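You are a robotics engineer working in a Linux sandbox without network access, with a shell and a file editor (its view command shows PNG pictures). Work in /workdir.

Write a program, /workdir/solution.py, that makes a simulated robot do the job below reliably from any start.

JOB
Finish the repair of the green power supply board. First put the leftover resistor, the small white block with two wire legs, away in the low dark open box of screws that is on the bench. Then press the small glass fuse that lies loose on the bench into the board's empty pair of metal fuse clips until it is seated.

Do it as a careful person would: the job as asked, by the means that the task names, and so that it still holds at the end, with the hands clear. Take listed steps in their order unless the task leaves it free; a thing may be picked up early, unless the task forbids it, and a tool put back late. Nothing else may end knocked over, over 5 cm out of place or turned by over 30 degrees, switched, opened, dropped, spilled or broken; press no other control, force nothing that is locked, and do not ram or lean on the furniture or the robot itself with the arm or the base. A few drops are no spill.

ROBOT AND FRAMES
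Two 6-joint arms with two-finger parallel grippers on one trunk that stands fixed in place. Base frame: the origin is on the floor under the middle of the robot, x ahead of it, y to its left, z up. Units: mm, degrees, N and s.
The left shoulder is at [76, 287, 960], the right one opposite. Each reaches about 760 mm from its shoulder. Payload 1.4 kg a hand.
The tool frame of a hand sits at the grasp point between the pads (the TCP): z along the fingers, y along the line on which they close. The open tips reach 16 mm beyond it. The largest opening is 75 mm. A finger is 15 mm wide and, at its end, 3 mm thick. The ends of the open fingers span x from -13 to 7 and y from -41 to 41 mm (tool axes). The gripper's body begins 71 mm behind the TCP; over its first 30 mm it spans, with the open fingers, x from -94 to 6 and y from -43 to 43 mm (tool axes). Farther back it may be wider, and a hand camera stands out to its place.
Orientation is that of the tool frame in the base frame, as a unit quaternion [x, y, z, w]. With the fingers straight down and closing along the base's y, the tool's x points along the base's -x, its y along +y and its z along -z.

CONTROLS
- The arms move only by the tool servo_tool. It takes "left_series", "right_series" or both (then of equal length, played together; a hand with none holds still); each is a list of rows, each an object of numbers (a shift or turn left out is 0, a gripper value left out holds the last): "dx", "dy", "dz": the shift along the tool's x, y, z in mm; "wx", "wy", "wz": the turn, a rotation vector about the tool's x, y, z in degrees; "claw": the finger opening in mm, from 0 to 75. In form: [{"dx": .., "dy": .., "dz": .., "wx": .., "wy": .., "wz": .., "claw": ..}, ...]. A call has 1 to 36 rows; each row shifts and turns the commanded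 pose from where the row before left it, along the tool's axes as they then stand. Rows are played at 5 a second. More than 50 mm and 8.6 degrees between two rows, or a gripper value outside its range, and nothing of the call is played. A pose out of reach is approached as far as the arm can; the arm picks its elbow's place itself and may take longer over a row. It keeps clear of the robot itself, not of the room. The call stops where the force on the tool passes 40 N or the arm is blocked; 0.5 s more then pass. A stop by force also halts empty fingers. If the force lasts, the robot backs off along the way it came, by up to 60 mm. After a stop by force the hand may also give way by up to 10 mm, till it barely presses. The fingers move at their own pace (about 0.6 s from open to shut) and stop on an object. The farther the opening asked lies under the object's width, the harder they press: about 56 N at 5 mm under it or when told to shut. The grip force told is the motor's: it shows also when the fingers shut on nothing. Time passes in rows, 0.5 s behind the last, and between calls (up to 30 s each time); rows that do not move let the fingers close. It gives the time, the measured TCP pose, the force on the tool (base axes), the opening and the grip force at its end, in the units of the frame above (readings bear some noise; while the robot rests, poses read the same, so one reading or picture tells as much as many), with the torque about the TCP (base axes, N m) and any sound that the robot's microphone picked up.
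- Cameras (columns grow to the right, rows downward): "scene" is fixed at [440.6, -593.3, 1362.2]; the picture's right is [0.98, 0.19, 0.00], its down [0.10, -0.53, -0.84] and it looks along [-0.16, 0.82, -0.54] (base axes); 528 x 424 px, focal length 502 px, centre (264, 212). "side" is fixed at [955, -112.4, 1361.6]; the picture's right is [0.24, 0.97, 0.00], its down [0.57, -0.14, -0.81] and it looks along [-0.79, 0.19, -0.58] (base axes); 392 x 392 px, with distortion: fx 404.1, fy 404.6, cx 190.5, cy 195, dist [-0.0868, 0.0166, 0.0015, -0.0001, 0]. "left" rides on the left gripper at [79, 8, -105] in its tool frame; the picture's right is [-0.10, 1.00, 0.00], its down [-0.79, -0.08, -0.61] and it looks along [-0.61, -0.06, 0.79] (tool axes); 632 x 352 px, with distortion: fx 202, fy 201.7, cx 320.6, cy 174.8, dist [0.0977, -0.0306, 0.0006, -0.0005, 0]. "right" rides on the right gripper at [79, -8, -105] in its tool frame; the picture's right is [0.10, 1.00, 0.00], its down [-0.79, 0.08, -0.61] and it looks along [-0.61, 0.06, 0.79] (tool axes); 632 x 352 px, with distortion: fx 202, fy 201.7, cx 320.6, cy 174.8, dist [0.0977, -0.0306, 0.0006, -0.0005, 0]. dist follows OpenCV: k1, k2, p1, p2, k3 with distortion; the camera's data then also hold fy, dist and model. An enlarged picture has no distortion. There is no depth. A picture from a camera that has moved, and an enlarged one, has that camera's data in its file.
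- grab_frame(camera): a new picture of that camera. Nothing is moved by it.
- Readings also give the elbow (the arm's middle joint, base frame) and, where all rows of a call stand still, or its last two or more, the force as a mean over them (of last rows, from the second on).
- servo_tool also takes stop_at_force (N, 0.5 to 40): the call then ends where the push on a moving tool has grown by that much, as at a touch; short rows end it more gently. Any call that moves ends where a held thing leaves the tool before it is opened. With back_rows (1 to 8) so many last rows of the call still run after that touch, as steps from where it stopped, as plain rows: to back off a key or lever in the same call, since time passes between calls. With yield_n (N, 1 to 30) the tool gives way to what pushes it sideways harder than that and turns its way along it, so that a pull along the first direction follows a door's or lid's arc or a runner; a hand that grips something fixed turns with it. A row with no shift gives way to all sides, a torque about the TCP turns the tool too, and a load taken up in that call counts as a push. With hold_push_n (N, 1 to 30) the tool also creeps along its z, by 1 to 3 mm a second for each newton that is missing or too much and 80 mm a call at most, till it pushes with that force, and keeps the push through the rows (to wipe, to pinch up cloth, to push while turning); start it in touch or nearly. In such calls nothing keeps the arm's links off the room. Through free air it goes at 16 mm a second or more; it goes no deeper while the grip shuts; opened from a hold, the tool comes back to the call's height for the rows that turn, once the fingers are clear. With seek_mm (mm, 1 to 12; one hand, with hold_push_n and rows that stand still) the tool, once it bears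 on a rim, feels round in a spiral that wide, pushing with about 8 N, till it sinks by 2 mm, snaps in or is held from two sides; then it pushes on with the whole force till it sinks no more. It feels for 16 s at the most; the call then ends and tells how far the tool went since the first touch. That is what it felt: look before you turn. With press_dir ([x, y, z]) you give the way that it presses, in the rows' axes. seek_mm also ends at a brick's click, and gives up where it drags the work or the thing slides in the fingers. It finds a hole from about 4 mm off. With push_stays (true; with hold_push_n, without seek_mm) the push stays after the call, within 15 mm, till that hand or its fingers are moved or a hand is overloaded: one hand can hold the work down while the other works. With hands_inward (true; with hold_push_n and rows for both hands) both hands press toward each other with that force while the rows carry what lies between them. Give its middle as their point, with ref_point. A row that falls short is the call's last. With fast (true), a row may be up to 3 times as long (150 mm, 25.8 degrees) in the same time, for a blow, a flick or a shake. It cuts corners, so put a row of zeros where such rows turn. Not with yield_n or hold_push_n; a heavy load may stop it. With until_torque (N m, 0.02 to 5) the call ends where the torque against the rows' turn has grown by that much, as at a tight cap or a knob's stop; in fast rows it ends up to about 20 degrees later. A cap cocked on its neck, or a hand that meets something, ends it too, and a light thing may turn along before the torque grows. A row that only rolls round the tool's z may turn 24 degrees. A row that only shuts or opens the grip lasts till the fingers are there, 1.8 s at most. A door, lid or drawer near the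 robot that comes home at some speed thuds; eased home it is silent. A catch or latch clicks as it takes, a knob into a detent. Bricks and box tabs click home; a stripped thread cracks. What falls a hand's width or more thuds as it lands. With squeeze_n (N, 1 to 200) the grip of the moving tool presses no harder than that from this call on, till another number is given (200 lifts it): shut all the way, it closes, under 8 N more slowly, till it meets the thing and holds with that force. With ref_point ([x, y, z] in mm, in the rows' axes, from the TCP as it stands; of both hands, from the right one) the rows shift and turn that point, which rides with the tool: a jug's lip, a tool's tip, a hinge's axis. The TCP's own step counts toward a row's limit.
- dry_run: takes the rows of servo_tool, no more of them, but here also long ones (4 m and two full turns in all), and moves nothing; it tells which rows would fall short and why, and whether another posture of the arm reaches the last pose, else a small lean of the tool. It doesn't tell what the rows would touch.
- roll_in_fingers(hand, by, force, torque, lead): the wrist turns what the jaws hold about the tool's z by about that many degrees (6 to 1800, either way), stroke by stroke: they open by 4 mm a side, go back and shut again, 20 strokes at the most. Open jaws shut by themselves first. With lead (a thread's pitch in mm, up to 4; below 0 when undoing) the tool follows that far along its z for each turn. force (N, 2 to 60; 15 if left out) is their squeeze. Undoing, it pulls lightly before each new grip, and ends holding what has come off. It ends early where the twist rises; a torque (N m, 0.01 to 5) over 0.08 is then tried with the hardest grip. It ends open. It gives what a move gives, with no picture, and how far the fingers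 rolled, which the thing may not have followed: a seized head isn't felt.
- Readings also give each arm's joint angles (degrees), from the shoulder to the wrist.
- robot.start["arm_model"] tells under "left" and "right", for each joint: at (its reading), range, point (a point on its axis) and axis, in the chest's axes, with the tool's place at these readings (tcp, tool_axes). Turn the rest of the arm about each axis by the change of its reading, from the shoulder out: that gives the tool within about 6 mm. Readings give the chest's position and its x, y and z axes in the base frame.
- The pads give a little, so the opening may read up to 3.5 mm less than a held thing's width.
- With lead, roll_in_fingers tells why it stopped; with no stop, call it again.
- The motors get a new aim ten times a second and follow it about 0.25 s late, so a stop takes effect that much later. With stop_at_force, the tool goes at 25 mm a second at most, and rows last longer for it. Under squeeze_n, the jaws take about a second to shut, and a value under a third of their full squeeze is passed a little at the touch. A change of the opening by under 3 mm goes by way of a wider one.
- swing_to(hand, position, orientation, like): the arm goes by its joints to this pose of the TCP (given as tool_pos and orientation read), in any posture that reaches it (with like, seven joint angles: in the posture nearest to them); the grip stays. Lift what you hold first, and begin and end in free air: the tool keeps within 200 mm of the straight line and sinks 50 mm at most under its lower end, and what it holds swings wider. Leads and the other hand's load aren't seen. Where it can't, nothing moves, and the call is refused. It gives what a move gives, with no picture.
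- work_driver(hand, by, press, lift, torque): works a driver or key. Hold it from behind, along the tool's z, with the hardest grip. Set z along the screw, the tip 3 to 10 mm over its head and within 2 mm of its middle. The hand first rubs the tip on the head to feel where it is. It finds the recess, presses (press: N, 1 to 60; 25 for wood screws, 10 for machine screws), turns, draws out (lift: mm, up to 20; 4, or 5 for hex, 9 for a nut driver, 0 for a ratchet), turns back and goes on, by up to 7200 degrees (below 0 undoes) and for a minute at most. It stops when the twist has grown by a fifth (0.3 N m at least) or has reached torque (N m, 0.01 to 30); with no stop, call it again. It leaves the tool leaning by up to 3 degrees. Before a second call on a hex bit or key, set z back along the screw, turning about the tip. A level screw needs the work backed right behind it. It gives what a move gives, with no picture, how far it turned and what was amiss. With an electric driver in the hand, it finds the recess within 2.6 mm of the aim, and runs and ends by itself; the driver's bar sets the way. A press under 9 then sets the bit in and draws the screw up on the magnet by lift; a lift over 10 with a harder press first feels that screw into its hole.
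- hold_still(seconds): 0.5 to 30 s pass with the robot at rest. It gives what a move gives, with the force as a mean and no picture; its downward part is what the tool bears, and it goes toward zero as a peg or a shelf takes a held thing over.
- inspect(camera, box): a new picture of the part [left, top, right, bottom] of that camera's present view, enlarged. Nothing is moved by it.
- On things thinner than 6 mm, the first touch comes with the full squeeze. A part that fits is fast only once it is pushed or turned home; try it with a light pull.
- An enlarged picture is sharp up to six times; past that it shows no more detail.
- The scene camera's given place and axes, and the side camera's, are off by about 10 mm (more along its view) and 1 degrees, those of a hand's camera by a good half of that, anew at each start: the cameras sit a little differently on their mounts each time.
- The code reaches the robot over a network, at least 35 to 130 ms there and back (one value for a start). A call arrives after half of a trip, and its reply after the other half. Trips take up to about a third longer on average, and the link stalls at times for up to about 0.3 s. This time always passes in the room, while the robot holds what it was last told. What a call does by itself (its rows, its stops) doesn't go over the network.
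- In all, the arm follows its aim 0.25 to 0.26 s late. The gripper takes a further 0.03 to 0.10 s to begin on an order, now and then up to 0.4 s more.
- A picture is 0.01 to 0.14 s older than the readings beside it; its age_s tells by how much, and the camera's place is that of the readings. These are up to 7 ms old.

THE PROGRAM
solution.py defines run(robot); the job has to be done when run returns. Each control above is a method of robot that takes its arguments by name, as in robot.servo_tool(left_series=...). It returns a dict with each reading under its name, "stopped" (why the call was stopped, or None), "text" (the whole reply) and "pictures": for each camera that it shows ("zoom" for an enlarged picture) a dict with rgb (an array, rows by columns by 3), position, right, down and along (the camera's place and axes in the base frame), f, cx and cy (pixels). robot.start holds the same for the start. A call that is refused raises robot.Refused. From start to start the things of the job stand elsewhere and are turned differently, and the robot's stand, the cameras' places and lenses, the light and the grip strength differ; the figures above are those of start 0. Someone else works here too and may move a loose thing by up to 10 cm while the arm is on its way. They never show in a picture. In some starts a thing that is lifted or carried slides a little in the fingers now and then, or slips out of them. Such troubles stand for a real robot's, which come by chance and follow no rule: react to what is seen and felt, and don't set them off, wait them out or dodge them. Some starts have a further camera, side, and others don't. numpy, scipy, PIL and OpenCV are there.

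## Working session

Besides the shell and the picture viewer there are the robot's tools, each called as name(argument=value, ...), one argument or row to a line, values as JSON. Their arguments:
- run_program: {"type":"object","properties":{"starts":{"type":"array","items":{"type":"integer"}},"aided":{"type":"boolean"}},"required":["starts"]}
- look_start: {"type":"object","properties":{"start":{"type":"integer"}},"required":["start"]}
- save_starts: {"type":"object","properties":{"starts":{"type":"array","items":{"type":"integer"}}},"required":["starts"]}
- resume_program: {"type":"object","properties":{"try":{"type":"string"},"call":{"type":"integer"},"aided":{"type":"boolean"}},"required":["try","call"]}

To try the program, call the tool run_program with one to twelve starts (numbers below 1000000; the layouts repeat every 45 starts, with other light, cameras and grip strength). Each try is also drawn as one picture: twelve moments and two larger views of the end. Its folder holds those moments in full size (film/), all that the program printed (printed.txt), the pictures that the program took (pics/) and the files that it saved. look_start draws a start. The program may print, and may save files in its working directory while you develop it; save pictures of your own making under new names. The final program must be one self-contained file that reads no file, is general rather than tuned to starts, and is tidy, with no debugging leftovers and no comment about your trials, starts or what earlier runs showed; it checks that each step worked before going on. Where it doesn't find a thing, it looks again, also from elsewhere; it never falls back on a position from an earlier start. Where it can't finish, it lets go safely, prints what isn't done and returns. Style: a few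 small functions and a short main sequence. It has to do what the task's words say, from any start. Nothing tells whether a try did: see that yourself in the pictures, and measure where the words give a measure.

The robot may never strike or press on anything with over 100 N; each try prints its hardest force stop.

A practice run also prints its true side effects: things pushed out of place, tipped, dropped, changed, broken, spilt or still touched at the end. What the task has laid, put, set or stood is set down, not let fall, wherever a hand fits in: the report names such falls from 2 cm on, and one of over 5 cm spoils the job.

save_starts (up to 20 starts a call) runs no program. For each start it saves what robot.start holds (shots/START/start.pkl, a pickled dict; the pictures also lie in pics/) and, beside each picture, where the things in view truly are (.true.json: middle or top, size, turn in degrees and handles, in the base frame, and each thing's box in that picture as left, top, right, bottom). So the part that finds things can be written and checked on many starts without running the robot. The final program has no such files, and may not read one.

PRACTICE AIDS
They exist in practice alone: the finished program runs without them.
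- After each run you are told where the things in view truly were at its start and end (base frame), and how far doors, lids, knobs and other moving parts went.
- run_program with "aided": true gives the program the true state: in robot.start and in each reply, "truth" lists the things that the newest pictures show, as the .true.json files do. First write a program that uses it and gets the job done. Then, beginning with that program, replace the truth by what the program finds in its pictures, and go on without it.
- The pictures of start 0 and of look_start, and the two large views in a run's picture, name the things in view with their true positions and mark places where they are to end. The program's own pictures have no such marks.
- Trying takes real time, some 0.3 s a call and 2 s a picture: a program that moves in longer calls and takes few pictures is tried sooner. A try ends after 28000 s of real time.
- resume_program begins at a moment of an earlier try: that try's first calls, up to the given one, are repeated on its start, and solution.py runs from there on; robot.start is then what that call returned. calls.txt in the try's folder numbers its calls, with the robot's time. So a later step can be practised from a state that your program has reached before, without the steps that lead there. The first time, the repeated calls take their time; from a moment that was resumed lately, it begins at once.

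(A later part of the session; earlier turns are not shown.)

View /workdir/v/a.png

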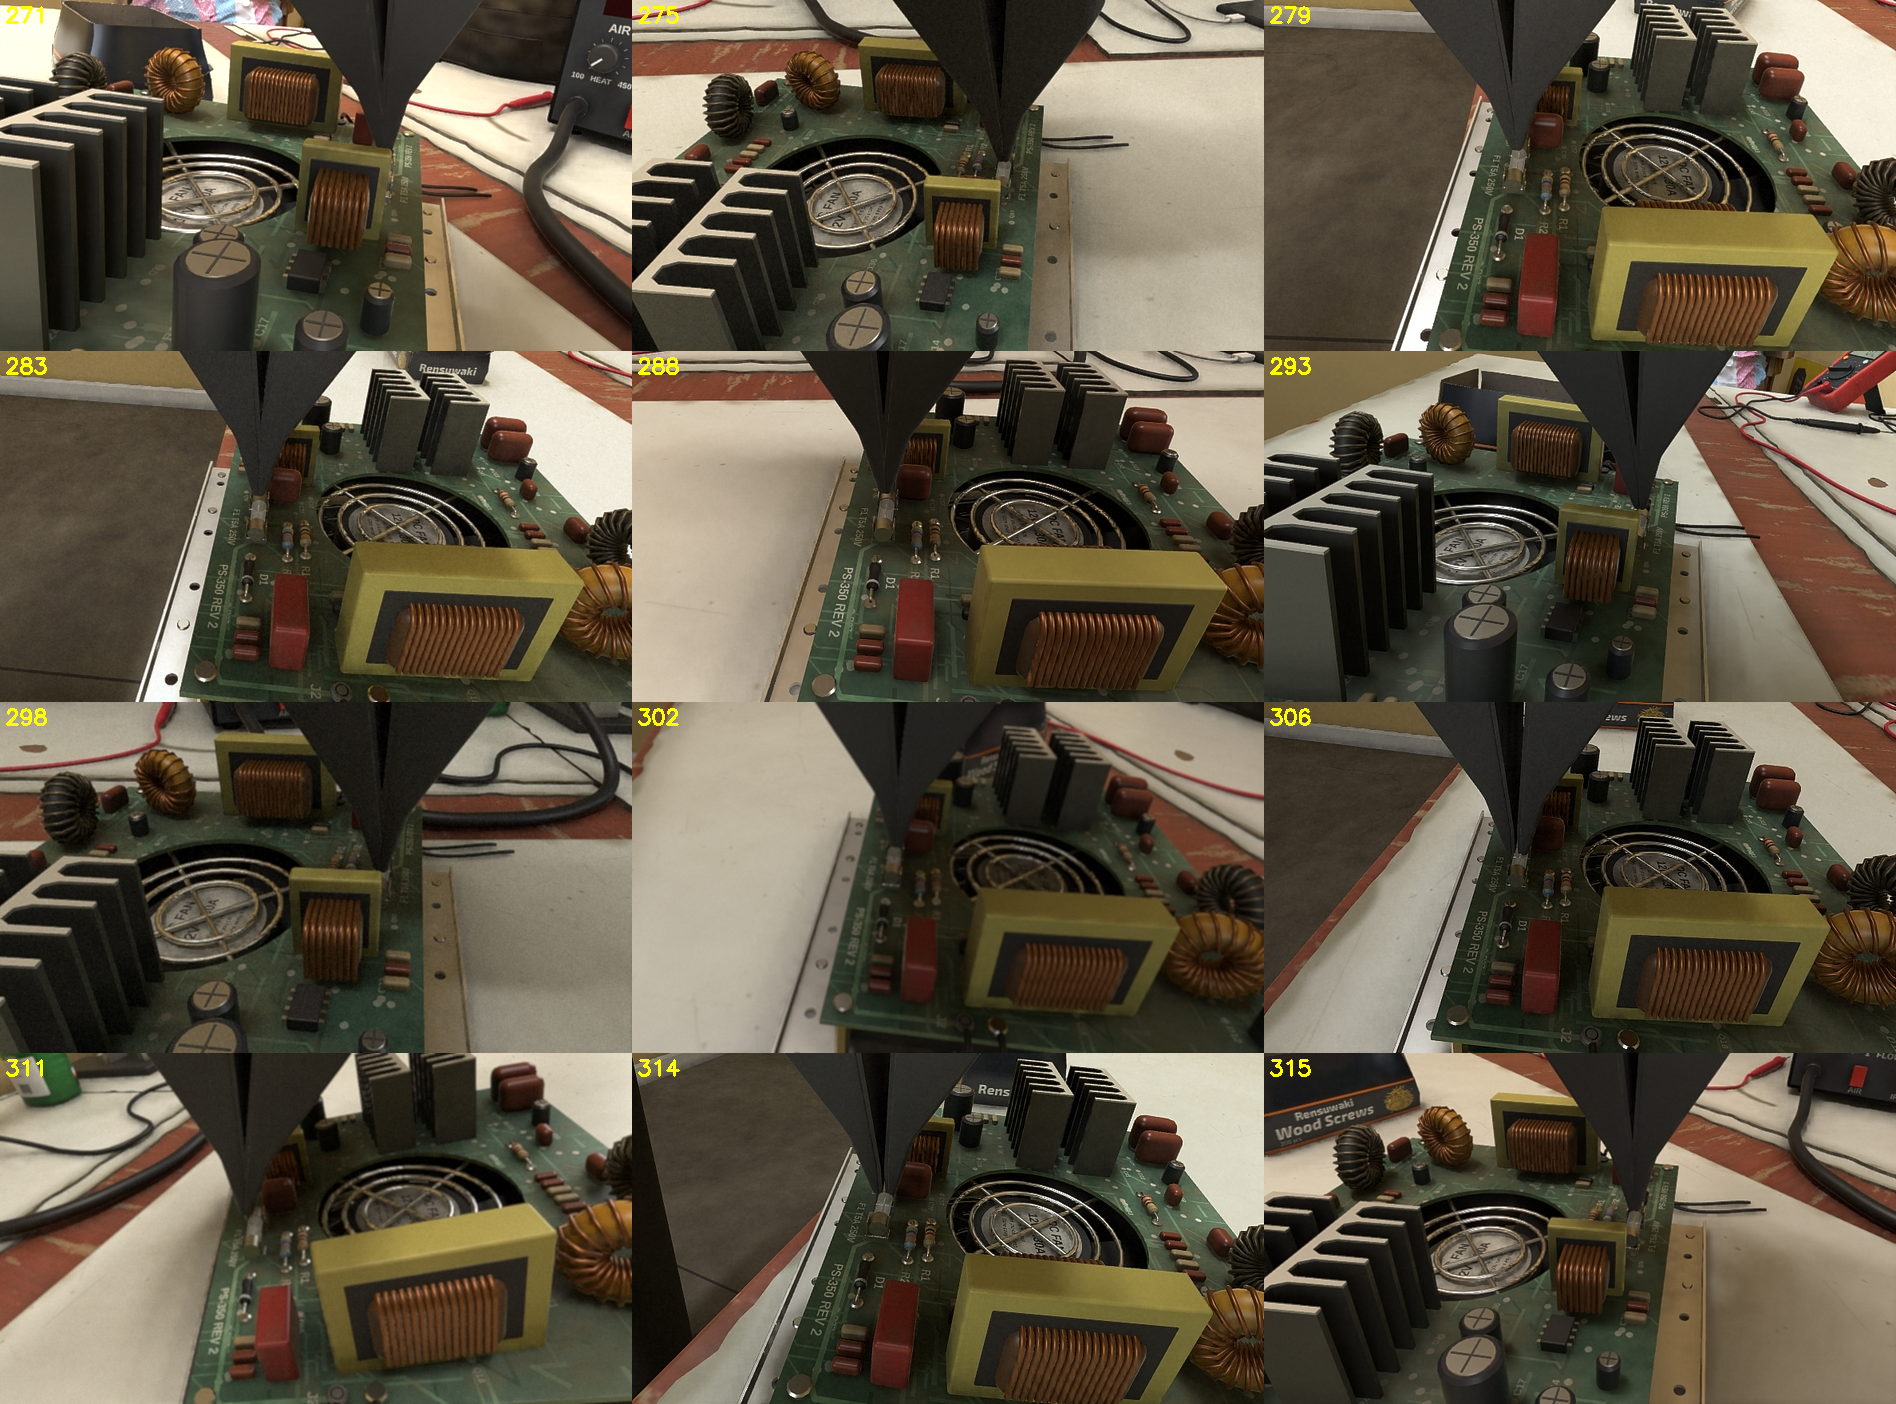

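View /workdir/runs/065_start271/film.png

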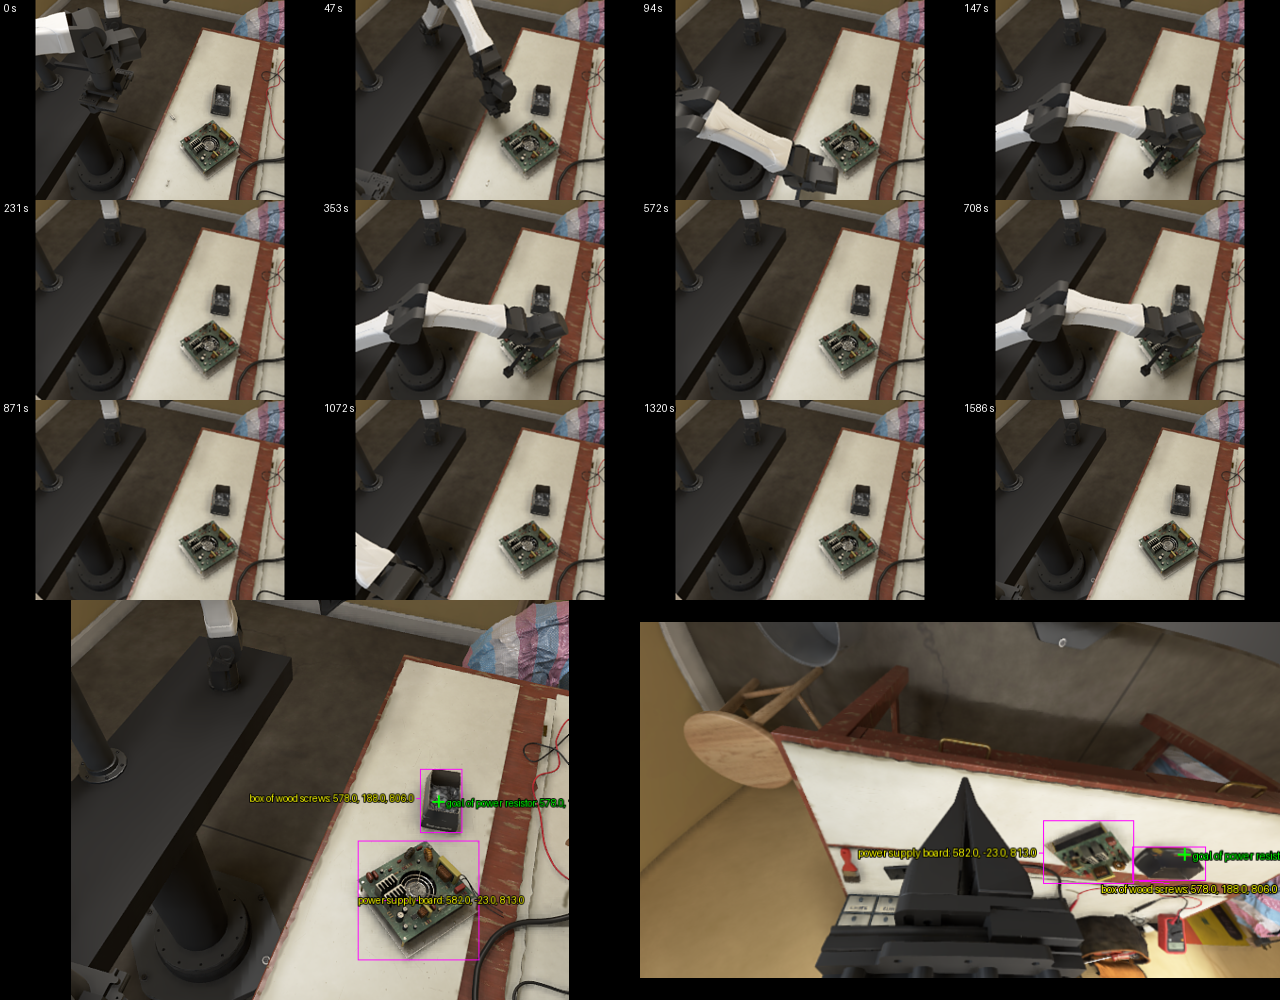

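run_program(
  starts=[317,318,319,321,322,325,326,327,330,331,334,335],
)

```text
start 317: the program ran to its end; ended at 173 s after 237 calls; force stops 0; side effects: none; picture: runs/066_start317/film.png
truly, at the start (base frame, mm): power resistor middle [306.0, 55.0, 784.0], turned 178.0 degrees; box of wood screws middle [408.0, 285.0, 806.0], turned 94.0 degrees; power supply board middle [485.0, 24.0, 813.0], turned 32.0 degrees; fan rotor middle [482.0, 29.0, 797.0], turned to -0.0 degrees (shut 0.0, open 360.0); board wire middle [590.0, 34.0, 790.0]; board wire middle [593.0, 25.0, 790.0]
truly, at the end (base frame, mm): power resistor middle [405.0, 290.0, 787.0], turned 92.0 degrees; box of wood screws middle [408.0, 285.0, 806.0], turned 94.0 degrees; power supply board middle [485.0, 24.0, 813.0], turned 32.0 degrees; left bench drawer middle [481.0, 385.0, 666.0], slid to 0.0 (shut 0.0, open 300.0); right bench drawer middle [481.0, -325.0, 666.0], slid to 0.0 (shut 0.0, open 300.0)
truly, parts that move: fan rotor turns from 0 (shut) to 360 (open) degrees: -0 at the start, -0 to -0 on the way, 0 at the end; right bench drawer slides from 0 (shut) to 300 (open) mm: 0 at the start, 0 to 0 on the way, 0 at the end; left bench drawer slides from 0 (shut) to 300 (open) mm: 0 at the start, 0 to 0 on the way, 0 at the end; air heat knob turns from 0 (shut) to 270 (open) degrees: 0 at the start, 0 to 0 on the way, 0 at the end; air flow knob turns from 0 (shut) to 270 (open) degrees: 135 at the start, 135 to 135 on the way, 135 at the end; iron switch turns from -12 (shut) to 12 (open) degrees: -12 at the start, -12 to -12 on the way, -12 at the end; iron heat knob turns from 0 (shut) to 270 (open) degrees: 0 at the start, 0 to 0 on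 the way, 0 at the end; air switch turns from -12 (shut) to 12 (open) degrees: -12 at the start, -12 to -12 on the way, -12 at the end
Done.

start 318: the program ran to its end; ended at 254 s after 331 calls; force stops 0; side effects: none; picture: runs/066_start318/film.png
truly, at the start (base frame, mm): power resistor middle [394.0, 272.0, 784.0], turned 30.0 degrees; box of wood screws middle [539.0, 266.0, 806.0], turned 170.0 degrees; power supply board middle [440.0, 13.0, 813.0], turned 146.0 degrees; board wire middle [388.0, 106.0, 792.0]; board wire middle [396.0, 111.0, 792.0]; fan rotor middle [436.0, 8.0, 797.0], turned to -0.0 degrees (shut 0.0, open 360.0)
truly, at the end (base frame, mm): power resistor middle [543.0, 264.0, 787.0], turned -9.0 degrees; box of wood screws middle [539.0, 266.0, 806.0], turned 170.0 degrees; power supply board middle [440.0, 13.0, 813.0], turned 146.0 degrees; board wire middle [396.0, 111.0, 792.0]; board wire middle [388.0, 106.0, 792.0]; glass fuse middle [452.0, 57.0, 819.0], turned 146.0 degrees; left bench drawer middle [531.0, 385.0, 666.0], slid to 0.0 (shut 0.0, open 300.0)
truly, parts that move: fan rotor turns from 0 (shut) to 360 (open) degrees: -0 at the start, -0 to -0 on the way, 0 at the end; left bench drawer slides from 0 (shut) to 300 (open) mm: 0 at the start, 0 to 0 on the way, 0 at the end; air heat knob turns from 0 (shut) to 270 (open) degrees: 0 at the start, 0 to 0 on the way, 0 at the end; iron switch turns from -12 (shut) to 12 (open) degrees: -12 at the start, -12 to -12 on the way, -12 at the end; right bench drawer slides from 0 (shut) to 300 (open) mm: 0 at the start, 0 to 0 on the way, 0 at the end
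Done.

start 319: the program ran to its end; ended at 174 s after 231 calls; force stops 0; side effects: none; picture: runs/066_start319/film.png
truly, at the start (base frame, mm): power resistor middle [327.0, 90.0, 784.0], turned -28.0 degrees; box of wood screws middle [446.0, 220.0, 806.0], turned 145.0 degrees; power supply board middle [469.0, -74.0, 813.0], turned -23.0 degrees; fan rotor middle [471.0, -68.0, 797.0], turned to -0.0 degrees (shut 0.0, open 360.0); board wire middle [530.0, -162.0, 792.0]; board wire middle [537.0, -156.0, 792.0]; air gun hose middle [677.0, -156.0, 811.0]
truly, at the end (base frame, mm): power resistor middle [446.0, 219.0, 787.0], turned -36.0 degrees; box of wood screws middle [446.0, 220.0, 806.0], turned 145.0 degrees; power supply board middle [469.0, -74.0, 813.0], turned -23.0 degrees; glass fuse middle [465.0, -119.0, 819.0], turned 157.0 degrees; right bench drawer middle [481.0, -425.0, 666.0], slid to 0.0 (shut 0.0, open 300.0); board wire middle [530.0, -162.0, 792.0]; left bench drawer middle [481.0, 285.0, 666.0], slid to 0.0 (shut 0.0, open 300.0); board wire middle [537.0, -156.0, 792.0]; fan rotor middle [471.0, -68.0, 797.0], turned to -0.0 degrees (shut 0.0, open 360.0)
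truly, parts that move: fan rotor turns from 0 (shut) to 360 (open) degrees: -0 at the start, -0 to -0 on the way, -0 at the end; right bench drawer slides from 0 (shut) to 300 (open) mm: 0 at the start, 0 to 0 on the way, 0 at the end; left bench drawer slides from 0 (shut) to 300 (open) mm: 0 at the start, 0 to 0 on the way, 0 at the end; range dial turns from 0 (shut) to 324 (open) degrees: 252 at the start, 252 to 252 on the way, 252 at the end; air heat knob turns from 0 (shut) to 270 (open) degrees: 0 at the start, 0 to 0 on the way, 0 at the end; air flow knob turns from 0 (shut) to 270 (open) degrees: 135 at the start, 135 to 135 on the way, 135 at the end; iron heat knob turns from 0 (shut) to 270 (open) degrees: 0 at the start, 0 to 0 on the way, 0 at the end; iron switch turns from -12 (shut) to 12 (open) degrees: -12 at the start, -12 to -12 on the way, -12 at the end
Done.

start 321: the program ran to its end; ended at 170 s after 231 calls; force stops 0; side effects: none; picture: runs/066_start321/film.png
truly, at the start (base frame, mm): power resistor middle [314.0, 213.0, 784.0], turned -25.0 degrees; box of wood screws middle [474.0, 270.0, 806.0], turned 81.0 degrees; power supply board middle [478.0, 40.0, 813.0], turned 163.0 degrees; board wire middle [408.0, 121.0, 792.0]; board wire middle [401.0, 114.0, 792.0]; glass fuse middle [390.0, -180.0, 783.0], turned -90.0 degrees; fan rotor middle [477.0, 34.0, 797.0], turned to -0.0 degrees (shut 0.0, open 360.0); left bench drawer middle [481.0, 335.0, 666.0], slid to 0.0 (shut 0.0, open 300.0)
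truly, at the end (base frame, mm): power resistor middle [475.0, 270.0, 787.0], turned 81.0 degrees; box of wood screws middle [474.0, 270.0, 806.0], turned 81.0 degrees; power supply board middle [478.0, 40.0, 813.0], turned 163.0 degrees; board wire middle [408.0, 121.0, 792.0]; board wire middle [401.0, 114.0, 792.0]; right bench drawer middle [481.0, -375.0, 666.0], slid to 0.0 (shut 0.0, open 300.0); left bench drawer middle [481.0, 335.0, 666.0], slid to 0.0 (shut 0.0, open 300.0); glass fuse middle [477.0, 86.0, 819.0], turned 163.0 degrees
truly, parts that move: fan rotor turns from 0 (shut) to 360 (open) degrees: -0 at the start, -0 to -0 on the way, 0 at the end; left bench drawer slides from 0 (shut) to 300 (open) mm: 0 at the start, 0 to 0 on the way, 0 at the end; right bench drawer slides from 0 (shut) to 300 (open) mm: 0 at the start, 0 to 0 on the way, 0 at the end; range dial turns from 0 (shut) to 324 (open) degrees: 252 at the start, 252 to 252 on the way, 252 at the end; air heat knob turns from 0 (shut) to 270 (open) degrees: 0 at the start, 0 to 0 on the way, 0 at the end; air flow knob turns from 0 (shut) to 270 (open) degrees: 135 at the start, 135 to 135 on the way, 135 at the end; iron heat knob turns from 0 (shut) to 270 (open) degrees: 0 at the start, 0 to 0 on the way, 0 at the end; air switch turns from -12 (shut) to 12 (open) degrees: -12 at the start, -12 to -12 on the way, -12 at the end
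Done.

start 322: the program ran to its end; ended at 182 s after 257 calls; force stops 0; side effects: none; picture: runs/066_start322/film.png
truly, at the start (base frame, mm): power resistor middle [325.0, 159.0, 784.0], turned -170.0 degrees; box of wood screws middle [365.0, 267.0, 806.0], turned 169.0 degrees; power supply board middle [475.0, -9.0, 813.0], turned 112.0 degrees; fan rotor middle [469.0, -11.0, 797.0], turned to -0.0 degrees (shut 0.0, open 360.0); board wire middle [485.0, 97.0, 792.0]; board wire middle [494.0, 96.0, 792.0]
truly, at the end (base frame, mm): power resistor middle [364.0, 266.0, 787.0], turned 169.0 degrees; box of wood screws middle [365.0, 267.0, 806.0], turned 169.0 degrees; power supply board middle [475.0, -9.0, 813.0], turned 112.0 degrees; right bench drawer middle [481.0, -375.0, 666.0], slid to 0.0 (shut 0.0, open 300.0); left bench drawer middle [481.0, 335.0, 666.0], slid to 0.0 (shut 0.0, open 300.0); board wire middle [485.0, 97.0, 792.0]; board wire middle [494.0, 96.0, 792.0]
truly, parts that move: fan rotor turns from 0 (shut) to 360 (open) degrees: -0 at the start, -0 to -0 on the way, -0 at the end; right bench drawer slides from 0 (shut) to 300 (open) mm: 0 at the start, 0 to 0 on the way, 0 at the end; left bench drawer slides from 0 (shut) to 300 (open) mm: 0 at the start, 0 to 0 on the way, 0 at the end; range dial turns from 0 (shut) to 324 (open) degrees: 252 at the start, 252 to 252 on the way, 252 at the end; air heat knob turns from 0 (shut) to 270 (open) degrees: 0 at the start, 0 to 0 on the way, 0 at the end; air flow knob turns from 0 (shut) to 270 (open) degrees: 135 at the start, 135 to 135 on the way, 135 at the end; air switch turns from -12 (shut) to 12 (open) degrees: -12 at the start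, -12 to -12 on the way, -12 at the end; iron heat knob turns from 0 (shut) to 270 (open) degrees: 0 at the start, 0 to 0 on the way, 0 at the end
Done.

start 325: the program ran to its end; ended at 170 s after 240 calls; force stops 0; side effects: none; picture: runs/066_start325/film.png
truly, at the start (base frame, mm): power resistor middle [462.0, 145.0, 784.0], turned 10.0 degrees; box of wood screws middle [573.0, 282.0, 806.0], turned 155.0 degrees; power supply board middle [464.0, 2.0, 813.0], turned -128.0 degrees; board wire middle [367.0, -43.0, 792.0]; board wire middle [363.0, -35.0, 792.0]; fan rotor middle [468.0, -2.0, 797.0], turned to 0.0 degrees (shut 0.0, open 360.0)
truly, at the end (base frame, mm): power resistor middle [575.0, 282.0, 787.0], turned -25.0 degrees; box of wood screws middle [573.0, 282.0, 806.0], turned 155.0 degrees; power supply board middle [464.0, 2.0, 813.0], turned -128.0 degrees; board wire middle [367.0, -43.0, 792.0]; board wire middle [363.0, -35.0, 792.0]; left bench drawer middle [531.0, 385.0, 666.0], slid to 0.0 (shut 0.0, open 300.0); right bench drawer middle [531.0, -325.0, 666.0], slid to 0.0 (shut 0.0, open 300.0)
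truly, parts that move: fan rotor turns from 0 (shut) to 360 (open) degrees: 0 at the start, 0 to 0 on the way, 0 at the end; left bench drawer slides from 0 (shut) to 300 (open) mm: 0 at the start, 0 to 0 on the way, 0 at the end; air heat knob turns from 0 (shut) to 270 (open) degrees: 0 at the start, 0 to 0 on the way, 0 at the end; air flow knob turns from 0 (shut) to 270 (open) degrees: 135 at the start, 135 to 135 on the way, 135 at the end; iron heat knob turns from 0 (shut) to 270 (open) degrees: 0 at the start, 0 to 0 on the way, 0 at the end; right bench drawer slides from 0 (shut) to 300 (open) mm: 0 at the start, 0 to 0 on the way, 0 at the end
Done.

start 326: the program ran to its end; ended at 201 s after 278 calls; force stops 0; side effects: none; picture: runs/066_start326/film.png
truly, at the start (base frame, mm): power resistor middle [373.0, 214.0, 784.0], turned -70.0 degrees; box of wood screws middle [443.0, 247.0, 806.0], turned -90.0 degrees; power supply board middle [371.0, 5.0, 813.0], turned -54.0 degrees; board wire middle [378.0, -102.0, 792.0]; board wire middle [387.0, -100.0, 792.0]; fan rotor middle [376.0, 9.0, 797.0], turned to -0.0 degrees (shut 0.0, open 360.0); glass fuse middle [390.0, -180.0, 783.0], turned -90.0 degrees; left bench drawer middle [481.0, 335.0, 666.0], slid to 0.0 (shut 0.0, open 300.0)
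truly, at the end (base frame, mm): power resistor middle [460.0, 182.0, 787.0], turned -90.0 degrees; box of wood screws middle [463.0, 180.0, 806.0], turned -90.0 degrees; power supply board middle [371.0, 5.0, 813.0], turned -54.0 degrees; board wire middle [378.0, -102.0, 792.0]; board wire middle [387.0, -100.0, 792.0]; right bench drawer middle [481.0, -375.0, 666.0], slid to 0.0 (shut 0.0, open 300.0); glass fuse middle [344.0, -32.0, 819.0], turned -54.0 degrees; left bench drawer middle [481.0, 335.0, 666.0], slid to 0.0 (shut 0.0, open 300.0)
truly, parts that move: fan rotor turns from 0 (shut) to 360 (open) degrees: -0 at the start, -0 to -0 on the way, 0 at the end; left bench drawer slides from 0 (shut) to 300 (open) mm: 0 at the start, 0 to 0 on the way, 0 at the end; right bench drawer slides from 0 (shut) to 300 (open) mm: 0 at the start, 0 to 0 on the way, 0 at the end; range dial turns from 0 (shut) to 324 (open) degrees: 252 at the start, 252 to 252 on the way, 252 at the end; air heat knob turns from 0 (shut) to 270 (open) degrees: 0 at the start, 0 to 0 on the way, 0 at the end; air flow knob turns from 0 (shut) to 270 (open) degrees: 135 at the start, 135 to 135 on the way, 135 at the end; air switch turns from -12 (shut) to 12 (open) degrees: -12 at the start, -12 to -12 on the way, -12 at the end; iron switch turns from -12 (shut) to 12 (open) degrees: -12 at the start, -12 to -12 on the way, -12 at the end
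Trying again, as the box is not where it was.
Done.

start 327: the program ran to its end; ended at 187 s after 255 calls; force stops 0; side effects: none; picture: runs/066_start327/film.png
truly, at the start (base frame, mm): power resistor middle [365.0, 96.0, 784.0], turned 71.0 degrees; box of wood screws middle [532.0, 143.0, 806.0], turned 13.0 degrees; power supply board middle [532.0, -33.0, 813.0], turned 95.0 degrees; glass fuse middle [440.0, -180.0, 783.0], turned -90.0 degrees; fan rotor middle [526.0, -34.0, 797.0], turned to -0.0 degrees (shut 0.0, open 360.0); board wire middle [572.0, 66.0, 792.0]; board wire middle [581.0, 62.0, 792.0]
truly, at the end (base frame, mm): power resistor middle [531.0, 140.0, 787.0], turned -167.0 degrees; box of wood screws middle [532.0, 143.0, 806.0], turned 13.0 degrees; power supply board middle [532.0, -33.0, 813.0], turned 95.0 degrees; right bench drawer middle [531.0, -375.0, 666.0], slid to 0.0 (shut 0.0, open 300.0); left bench drawer middle [531.0, 335.0, 666.0], slid to 0.0 (shut 0.0, open 300.0)
truly, parts that move: fan rotor turns from 0 (shut) to 360 (open) degrees: -0 at the start, -0 to -0 on the way, -0 at the end; right bench drawer slides from 0 (shut) to 300 (open) mm: 0 at the start, 0 to 0 on the way, 0 at the end; left bench drawer slides from 0 (shut) to 300 (open) mm: 0 at the start, 0 to 0 on the way, 0 at the end; air heat knob turns from 0 (shut) to 270 (open) degrees: 0 at the start, 0 to 0 on the way, 0 at the end; air flow knob turns from 0 (shut) to 270 (open) degrees: 135 at the start, 135 to 135 on the way, 135 at the end; iron heat knob turns from 0 (shut) to 270 (open) degrees: 0 at the start, 0 to 0 on the way, 0 at the end; air switch turns from -12 (shut) to 12 (open) degrees: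 -12 at the start, -12 to -12 on the way, -12 at the end; iron switch turns from -12 (shut) to 12 (open) degrees: -12 at the start, -12 to -12 on the way, -12 at the end
Done.

start 330: the program ran to its end; ended at 181 s after 247 calls; force stops 0; side effects: none; picture: runs/066_start330/film.png
truly, at the start (base frame, mm): power resistor middle [475.0, 218.0, 784.0], turned 107.0 degrees; box of wood screws middle [585.0, 343.0, 806.0], turned 110.0 degrees; power supply board middle [477.0, 25.0, 813.0], turned -10.0 degrees; fan rotor middle [478.0, 31.0, 797.0], turned to -0.0 degrees (shut 0.0, open 360.0); board wire middle [556.0, -48.0, 792.0]; board wire middle [561.0, -40.0, 792.0]
truly, at the end (base frame, mm): power resistor middle [590.0, 340.0, 787.0], turned 109.0 degrees; box of wood screws middle [585.0, 343.0, 806.0], turned 110.0 degrees; power supply board middle [477.0, 25.0, 813.0], turned -10.0 degrees
truly, parts that move: fan rotor turns from 0 (shut) to 360 (open) degrees: -0 at the start, -0 to -0 on the way, 0 at the end; left bench drawer slides from 0 (shut) to 300 (open) mm: 0 at the start, 0 to 0 on the way, 0 at the end; air heat knob turns from 0 (shut) to 270 (open) degrees: 0 at the start, 0 to 0 on the way, 0 at the end; air flow knob turns from 0 (shut) to 270 (open) degrees: 135 at the start, 135 to 135 on the way, 135 at the end; air switch turns from -12 (shut) to 12 (open) degrees: -12 at the start, -12 to -12 on the way, -12 at the end; range dial turns from 0 (shut) to 324 (open) degrees: 252 at the start, 252 to 252 on the way, 252 at the end; right bench drawer slides from 0 (shut) to 300 (open) mm: 0 at the start, 0 to 0 on the way, 0 at the end; iron heat knob turns from 0 (shut) to 270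 (open) degrees: 0 at the start, 0 to 0 on the way, 0 at the end
Done.

start 331: the program ran to its end; ended at 162 s after 229 calls; force stops 0; side effects: none; picture: runs/066_start331/film.png
truly, at the start (base frame, mm): power resistor middle [312.0, 196.0, 784.0], turned -143.0 degrees; box of wood screws middle [423.0, 159.0, 806.0], turned -175.0 degrees; power supply board middle [488.0, 12.0, 813.0], turned -103.0 degrees; glass fuse middle [390.0, -130.0, 783.0], turned -90.0 degrees; board wire middle [412.0, -64.0, 792.0]; board wire middle [419.0, -70.0, 792.0]; fan rotor middle [494.0, 10.0, 797.0], turned to -0.0 degrees (shut 0.0, open 360.0)
truly, at the end (base frame, mm): power resistor middle [419.0, 160.0, 787.0], turned -176.0 degrees; box of wood screws middle [423.0, 159.0, 806.0], turned -175.0 degrees; power supply board middle [488.0, 12.0, 813.0], turned -103.0 degrees; left bench drawer middle [481.0, 385.0, 666.0], slid to 0.0 (shut 0.0, open 300.0); right bench drawer middle [481.0, -325.0, 666.0], slid to 0.0 (shut 0.0, open 300.0); board wire middle [419.0, -70.0, 792.0]; board wire middle [412.0, -64.0, 792.0]
truly, parts that move: fan rotor turns from 0 (shut) to 360 (open) degrees: -0 at the start, -0 to -0 on the way, 0 at the end; right bench drawer slides from 0 (shut) to 300 (open) mm: 0 at the start, 0 to 0 on the way, 0 at the end; left bench drawer slides from 0 (shut) to 300 (open) mm: 0 at the start, 0 to 0 on the way, 0 at the end; air heat knob turns from 0 (shut) to 270 (open) degrees: 0 at the start, 0 to 0 on the way, 0 at the end; air flow knob turns from 0 (shut) to 270 (open) degrees: 135 at the start, 135 to 135 on the way, 135 at the end; iron heat knob turns from 0 (shut) to 270 (open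) degrees: 0 at the start, 0 to 0 on the way, 0 at the end
Done.

start 334: the program ran to its end; ended at 165 s after 228 calls; force stops 0; side effects: none; picture: runs/066_start334/film.png
truly, at the start (base frame, mm): power resistor middle [389.0, 166.0, 784.0], turned -150.0 degrees; box of wood screws middle [543.0, 229.0, 806.0], turned 124.0 degrees; power supply board middle [527.0, -53.0, 813.0], turned -8.0 degrees; fan rotor middle [528.0, -47.0, 797.0], turned to -0.0 degrees (shut 0.0, open 360.0); board wire middle [608.0, -123.0, 792.0]; board wire middle [614.0, -115.0, 792.0]
truly, at the end (base frame, mm): power resistor middle [544.0, 231.0, 787.0], turned 125.0 degrees; box of wood screws middle [543.0, 229.0, 806.0], turned 124.0 degrees; power supply board middle [527.0, -53.0, 813.0], turned -8.0 degrees; right bench drawer middle [531.0, -375.0, 666.0], slid to 0.0 (shut 0.0, open 300.0)
truly, parts that move: fan rotor turns from 0 (shut) to 360 (open) degrees: -0 at the start, -0 to -0 on the way, -0 at the end; right bench drawer slides from 0 (shut) to 300 (open) mm: 0 at the start, 0 to 0 on the way, 0 at the end; left bench drawer slides from 0 (shut) to 300 (open) mm: 0 at the start, 0 to 0 on the way, 0 at the end; air heat knob turns from 0 (shut) to 270 (open) degrees: 0 at the start, 0 to 0 on the way, 0 at the end; air switch turns from -12 (shut) to 12 (open) degrees: -12 at the start, -12 to -12 on the way, -12 at the end; air flow knob turns from 0 (shut) to 270 (open) degrees: 135 at the start, 135 to 135 on the way, 135 at the end; alcohol spray bottle trigger turns from 0 (shut) to 20 (open) degrees: -0 at the start, -0 to -0 on the way, -0 at the end
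Done.

start 335: the program ran to its end; ended at 166 s after 233 calls; force stops 0; side effects: none; picture: runs/066_start335/film.png
truly, at the start (base frame, mm): power resistor middle [366.0, 117.0, 784.0], turned 31.0 degrees; box of wood screws middle [548.0, 267.0, 806.0], turned 113.0 degrees; power supply board middle [461.0, 6.0, 813.0], turned -177.0 degrees; board wire middle [367.0, 59.0, 792.0]; board wire middle [363.0, 50.0, 792.0]; glass fuse middle [440.0, -180.0, 783.0], turned -90.0 degrees; fan rotor middle [461.0, 0.0, 797.0], turned to -0.0 degrees (shut 0.0, open 360.0)
truly, at the end (base frame, mm): power resistor middle [547.0, 268.0, 787.0], turned -67.0 degrees; box of wood screws middle [548.0, 267.0, 806.0], turned 113.0 degrees; power supply board middle [461.0, 6.0, 813.0], turned -177.0 degrees; board wire middle [367.0, 59.0, 792.0]; board wire middle [363.0, 50.0, 792.0]; glass fuse middle [444.0, 49.0, 819.0], turned -178.0 degrees; right bench drawer middle [531.0, -375.0, 666.0], slid to 0.0 (shut 0.0, open 300.0)
truly, parts that move: fan rotor turns from 0 (shut) to 360 (open) degrees: -0 at the start, -0 to -0 on the way, -0 at the end; right bench drawer slides from 0 (shut) to 300 (open) mm: 0 at the start, 0 to 0 on the way, 0 at the end; left bench drawer slides from 0 (shut) to 300 (open) mm: 0 at the start, 0 to 0 on the way, 0 at the end; air heat knob turns from 0 (shut) to 270 (open) degrees: 0 at the start, 0 to 0 on the way, 0 at the end; range dial turns from 0 (shut) to 324 (open) degrees: 252 at the start, 252 to 252 on the way, 252 at the end; air switch turns from -12 (shut) to 12 (open) degrees: -12 at the start, -12 to -12 on the way, -12 at the end; air flow knob turns from 0 (shut) to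 270 (open) degrees: 135 at the start, 135 to 135 on the way, 135 at the end; iron heat knob turns from 0 (shut) to 270 (open) degrees: 0 at the start, 0 to 0 on the way, 0 at the end
Done.
```

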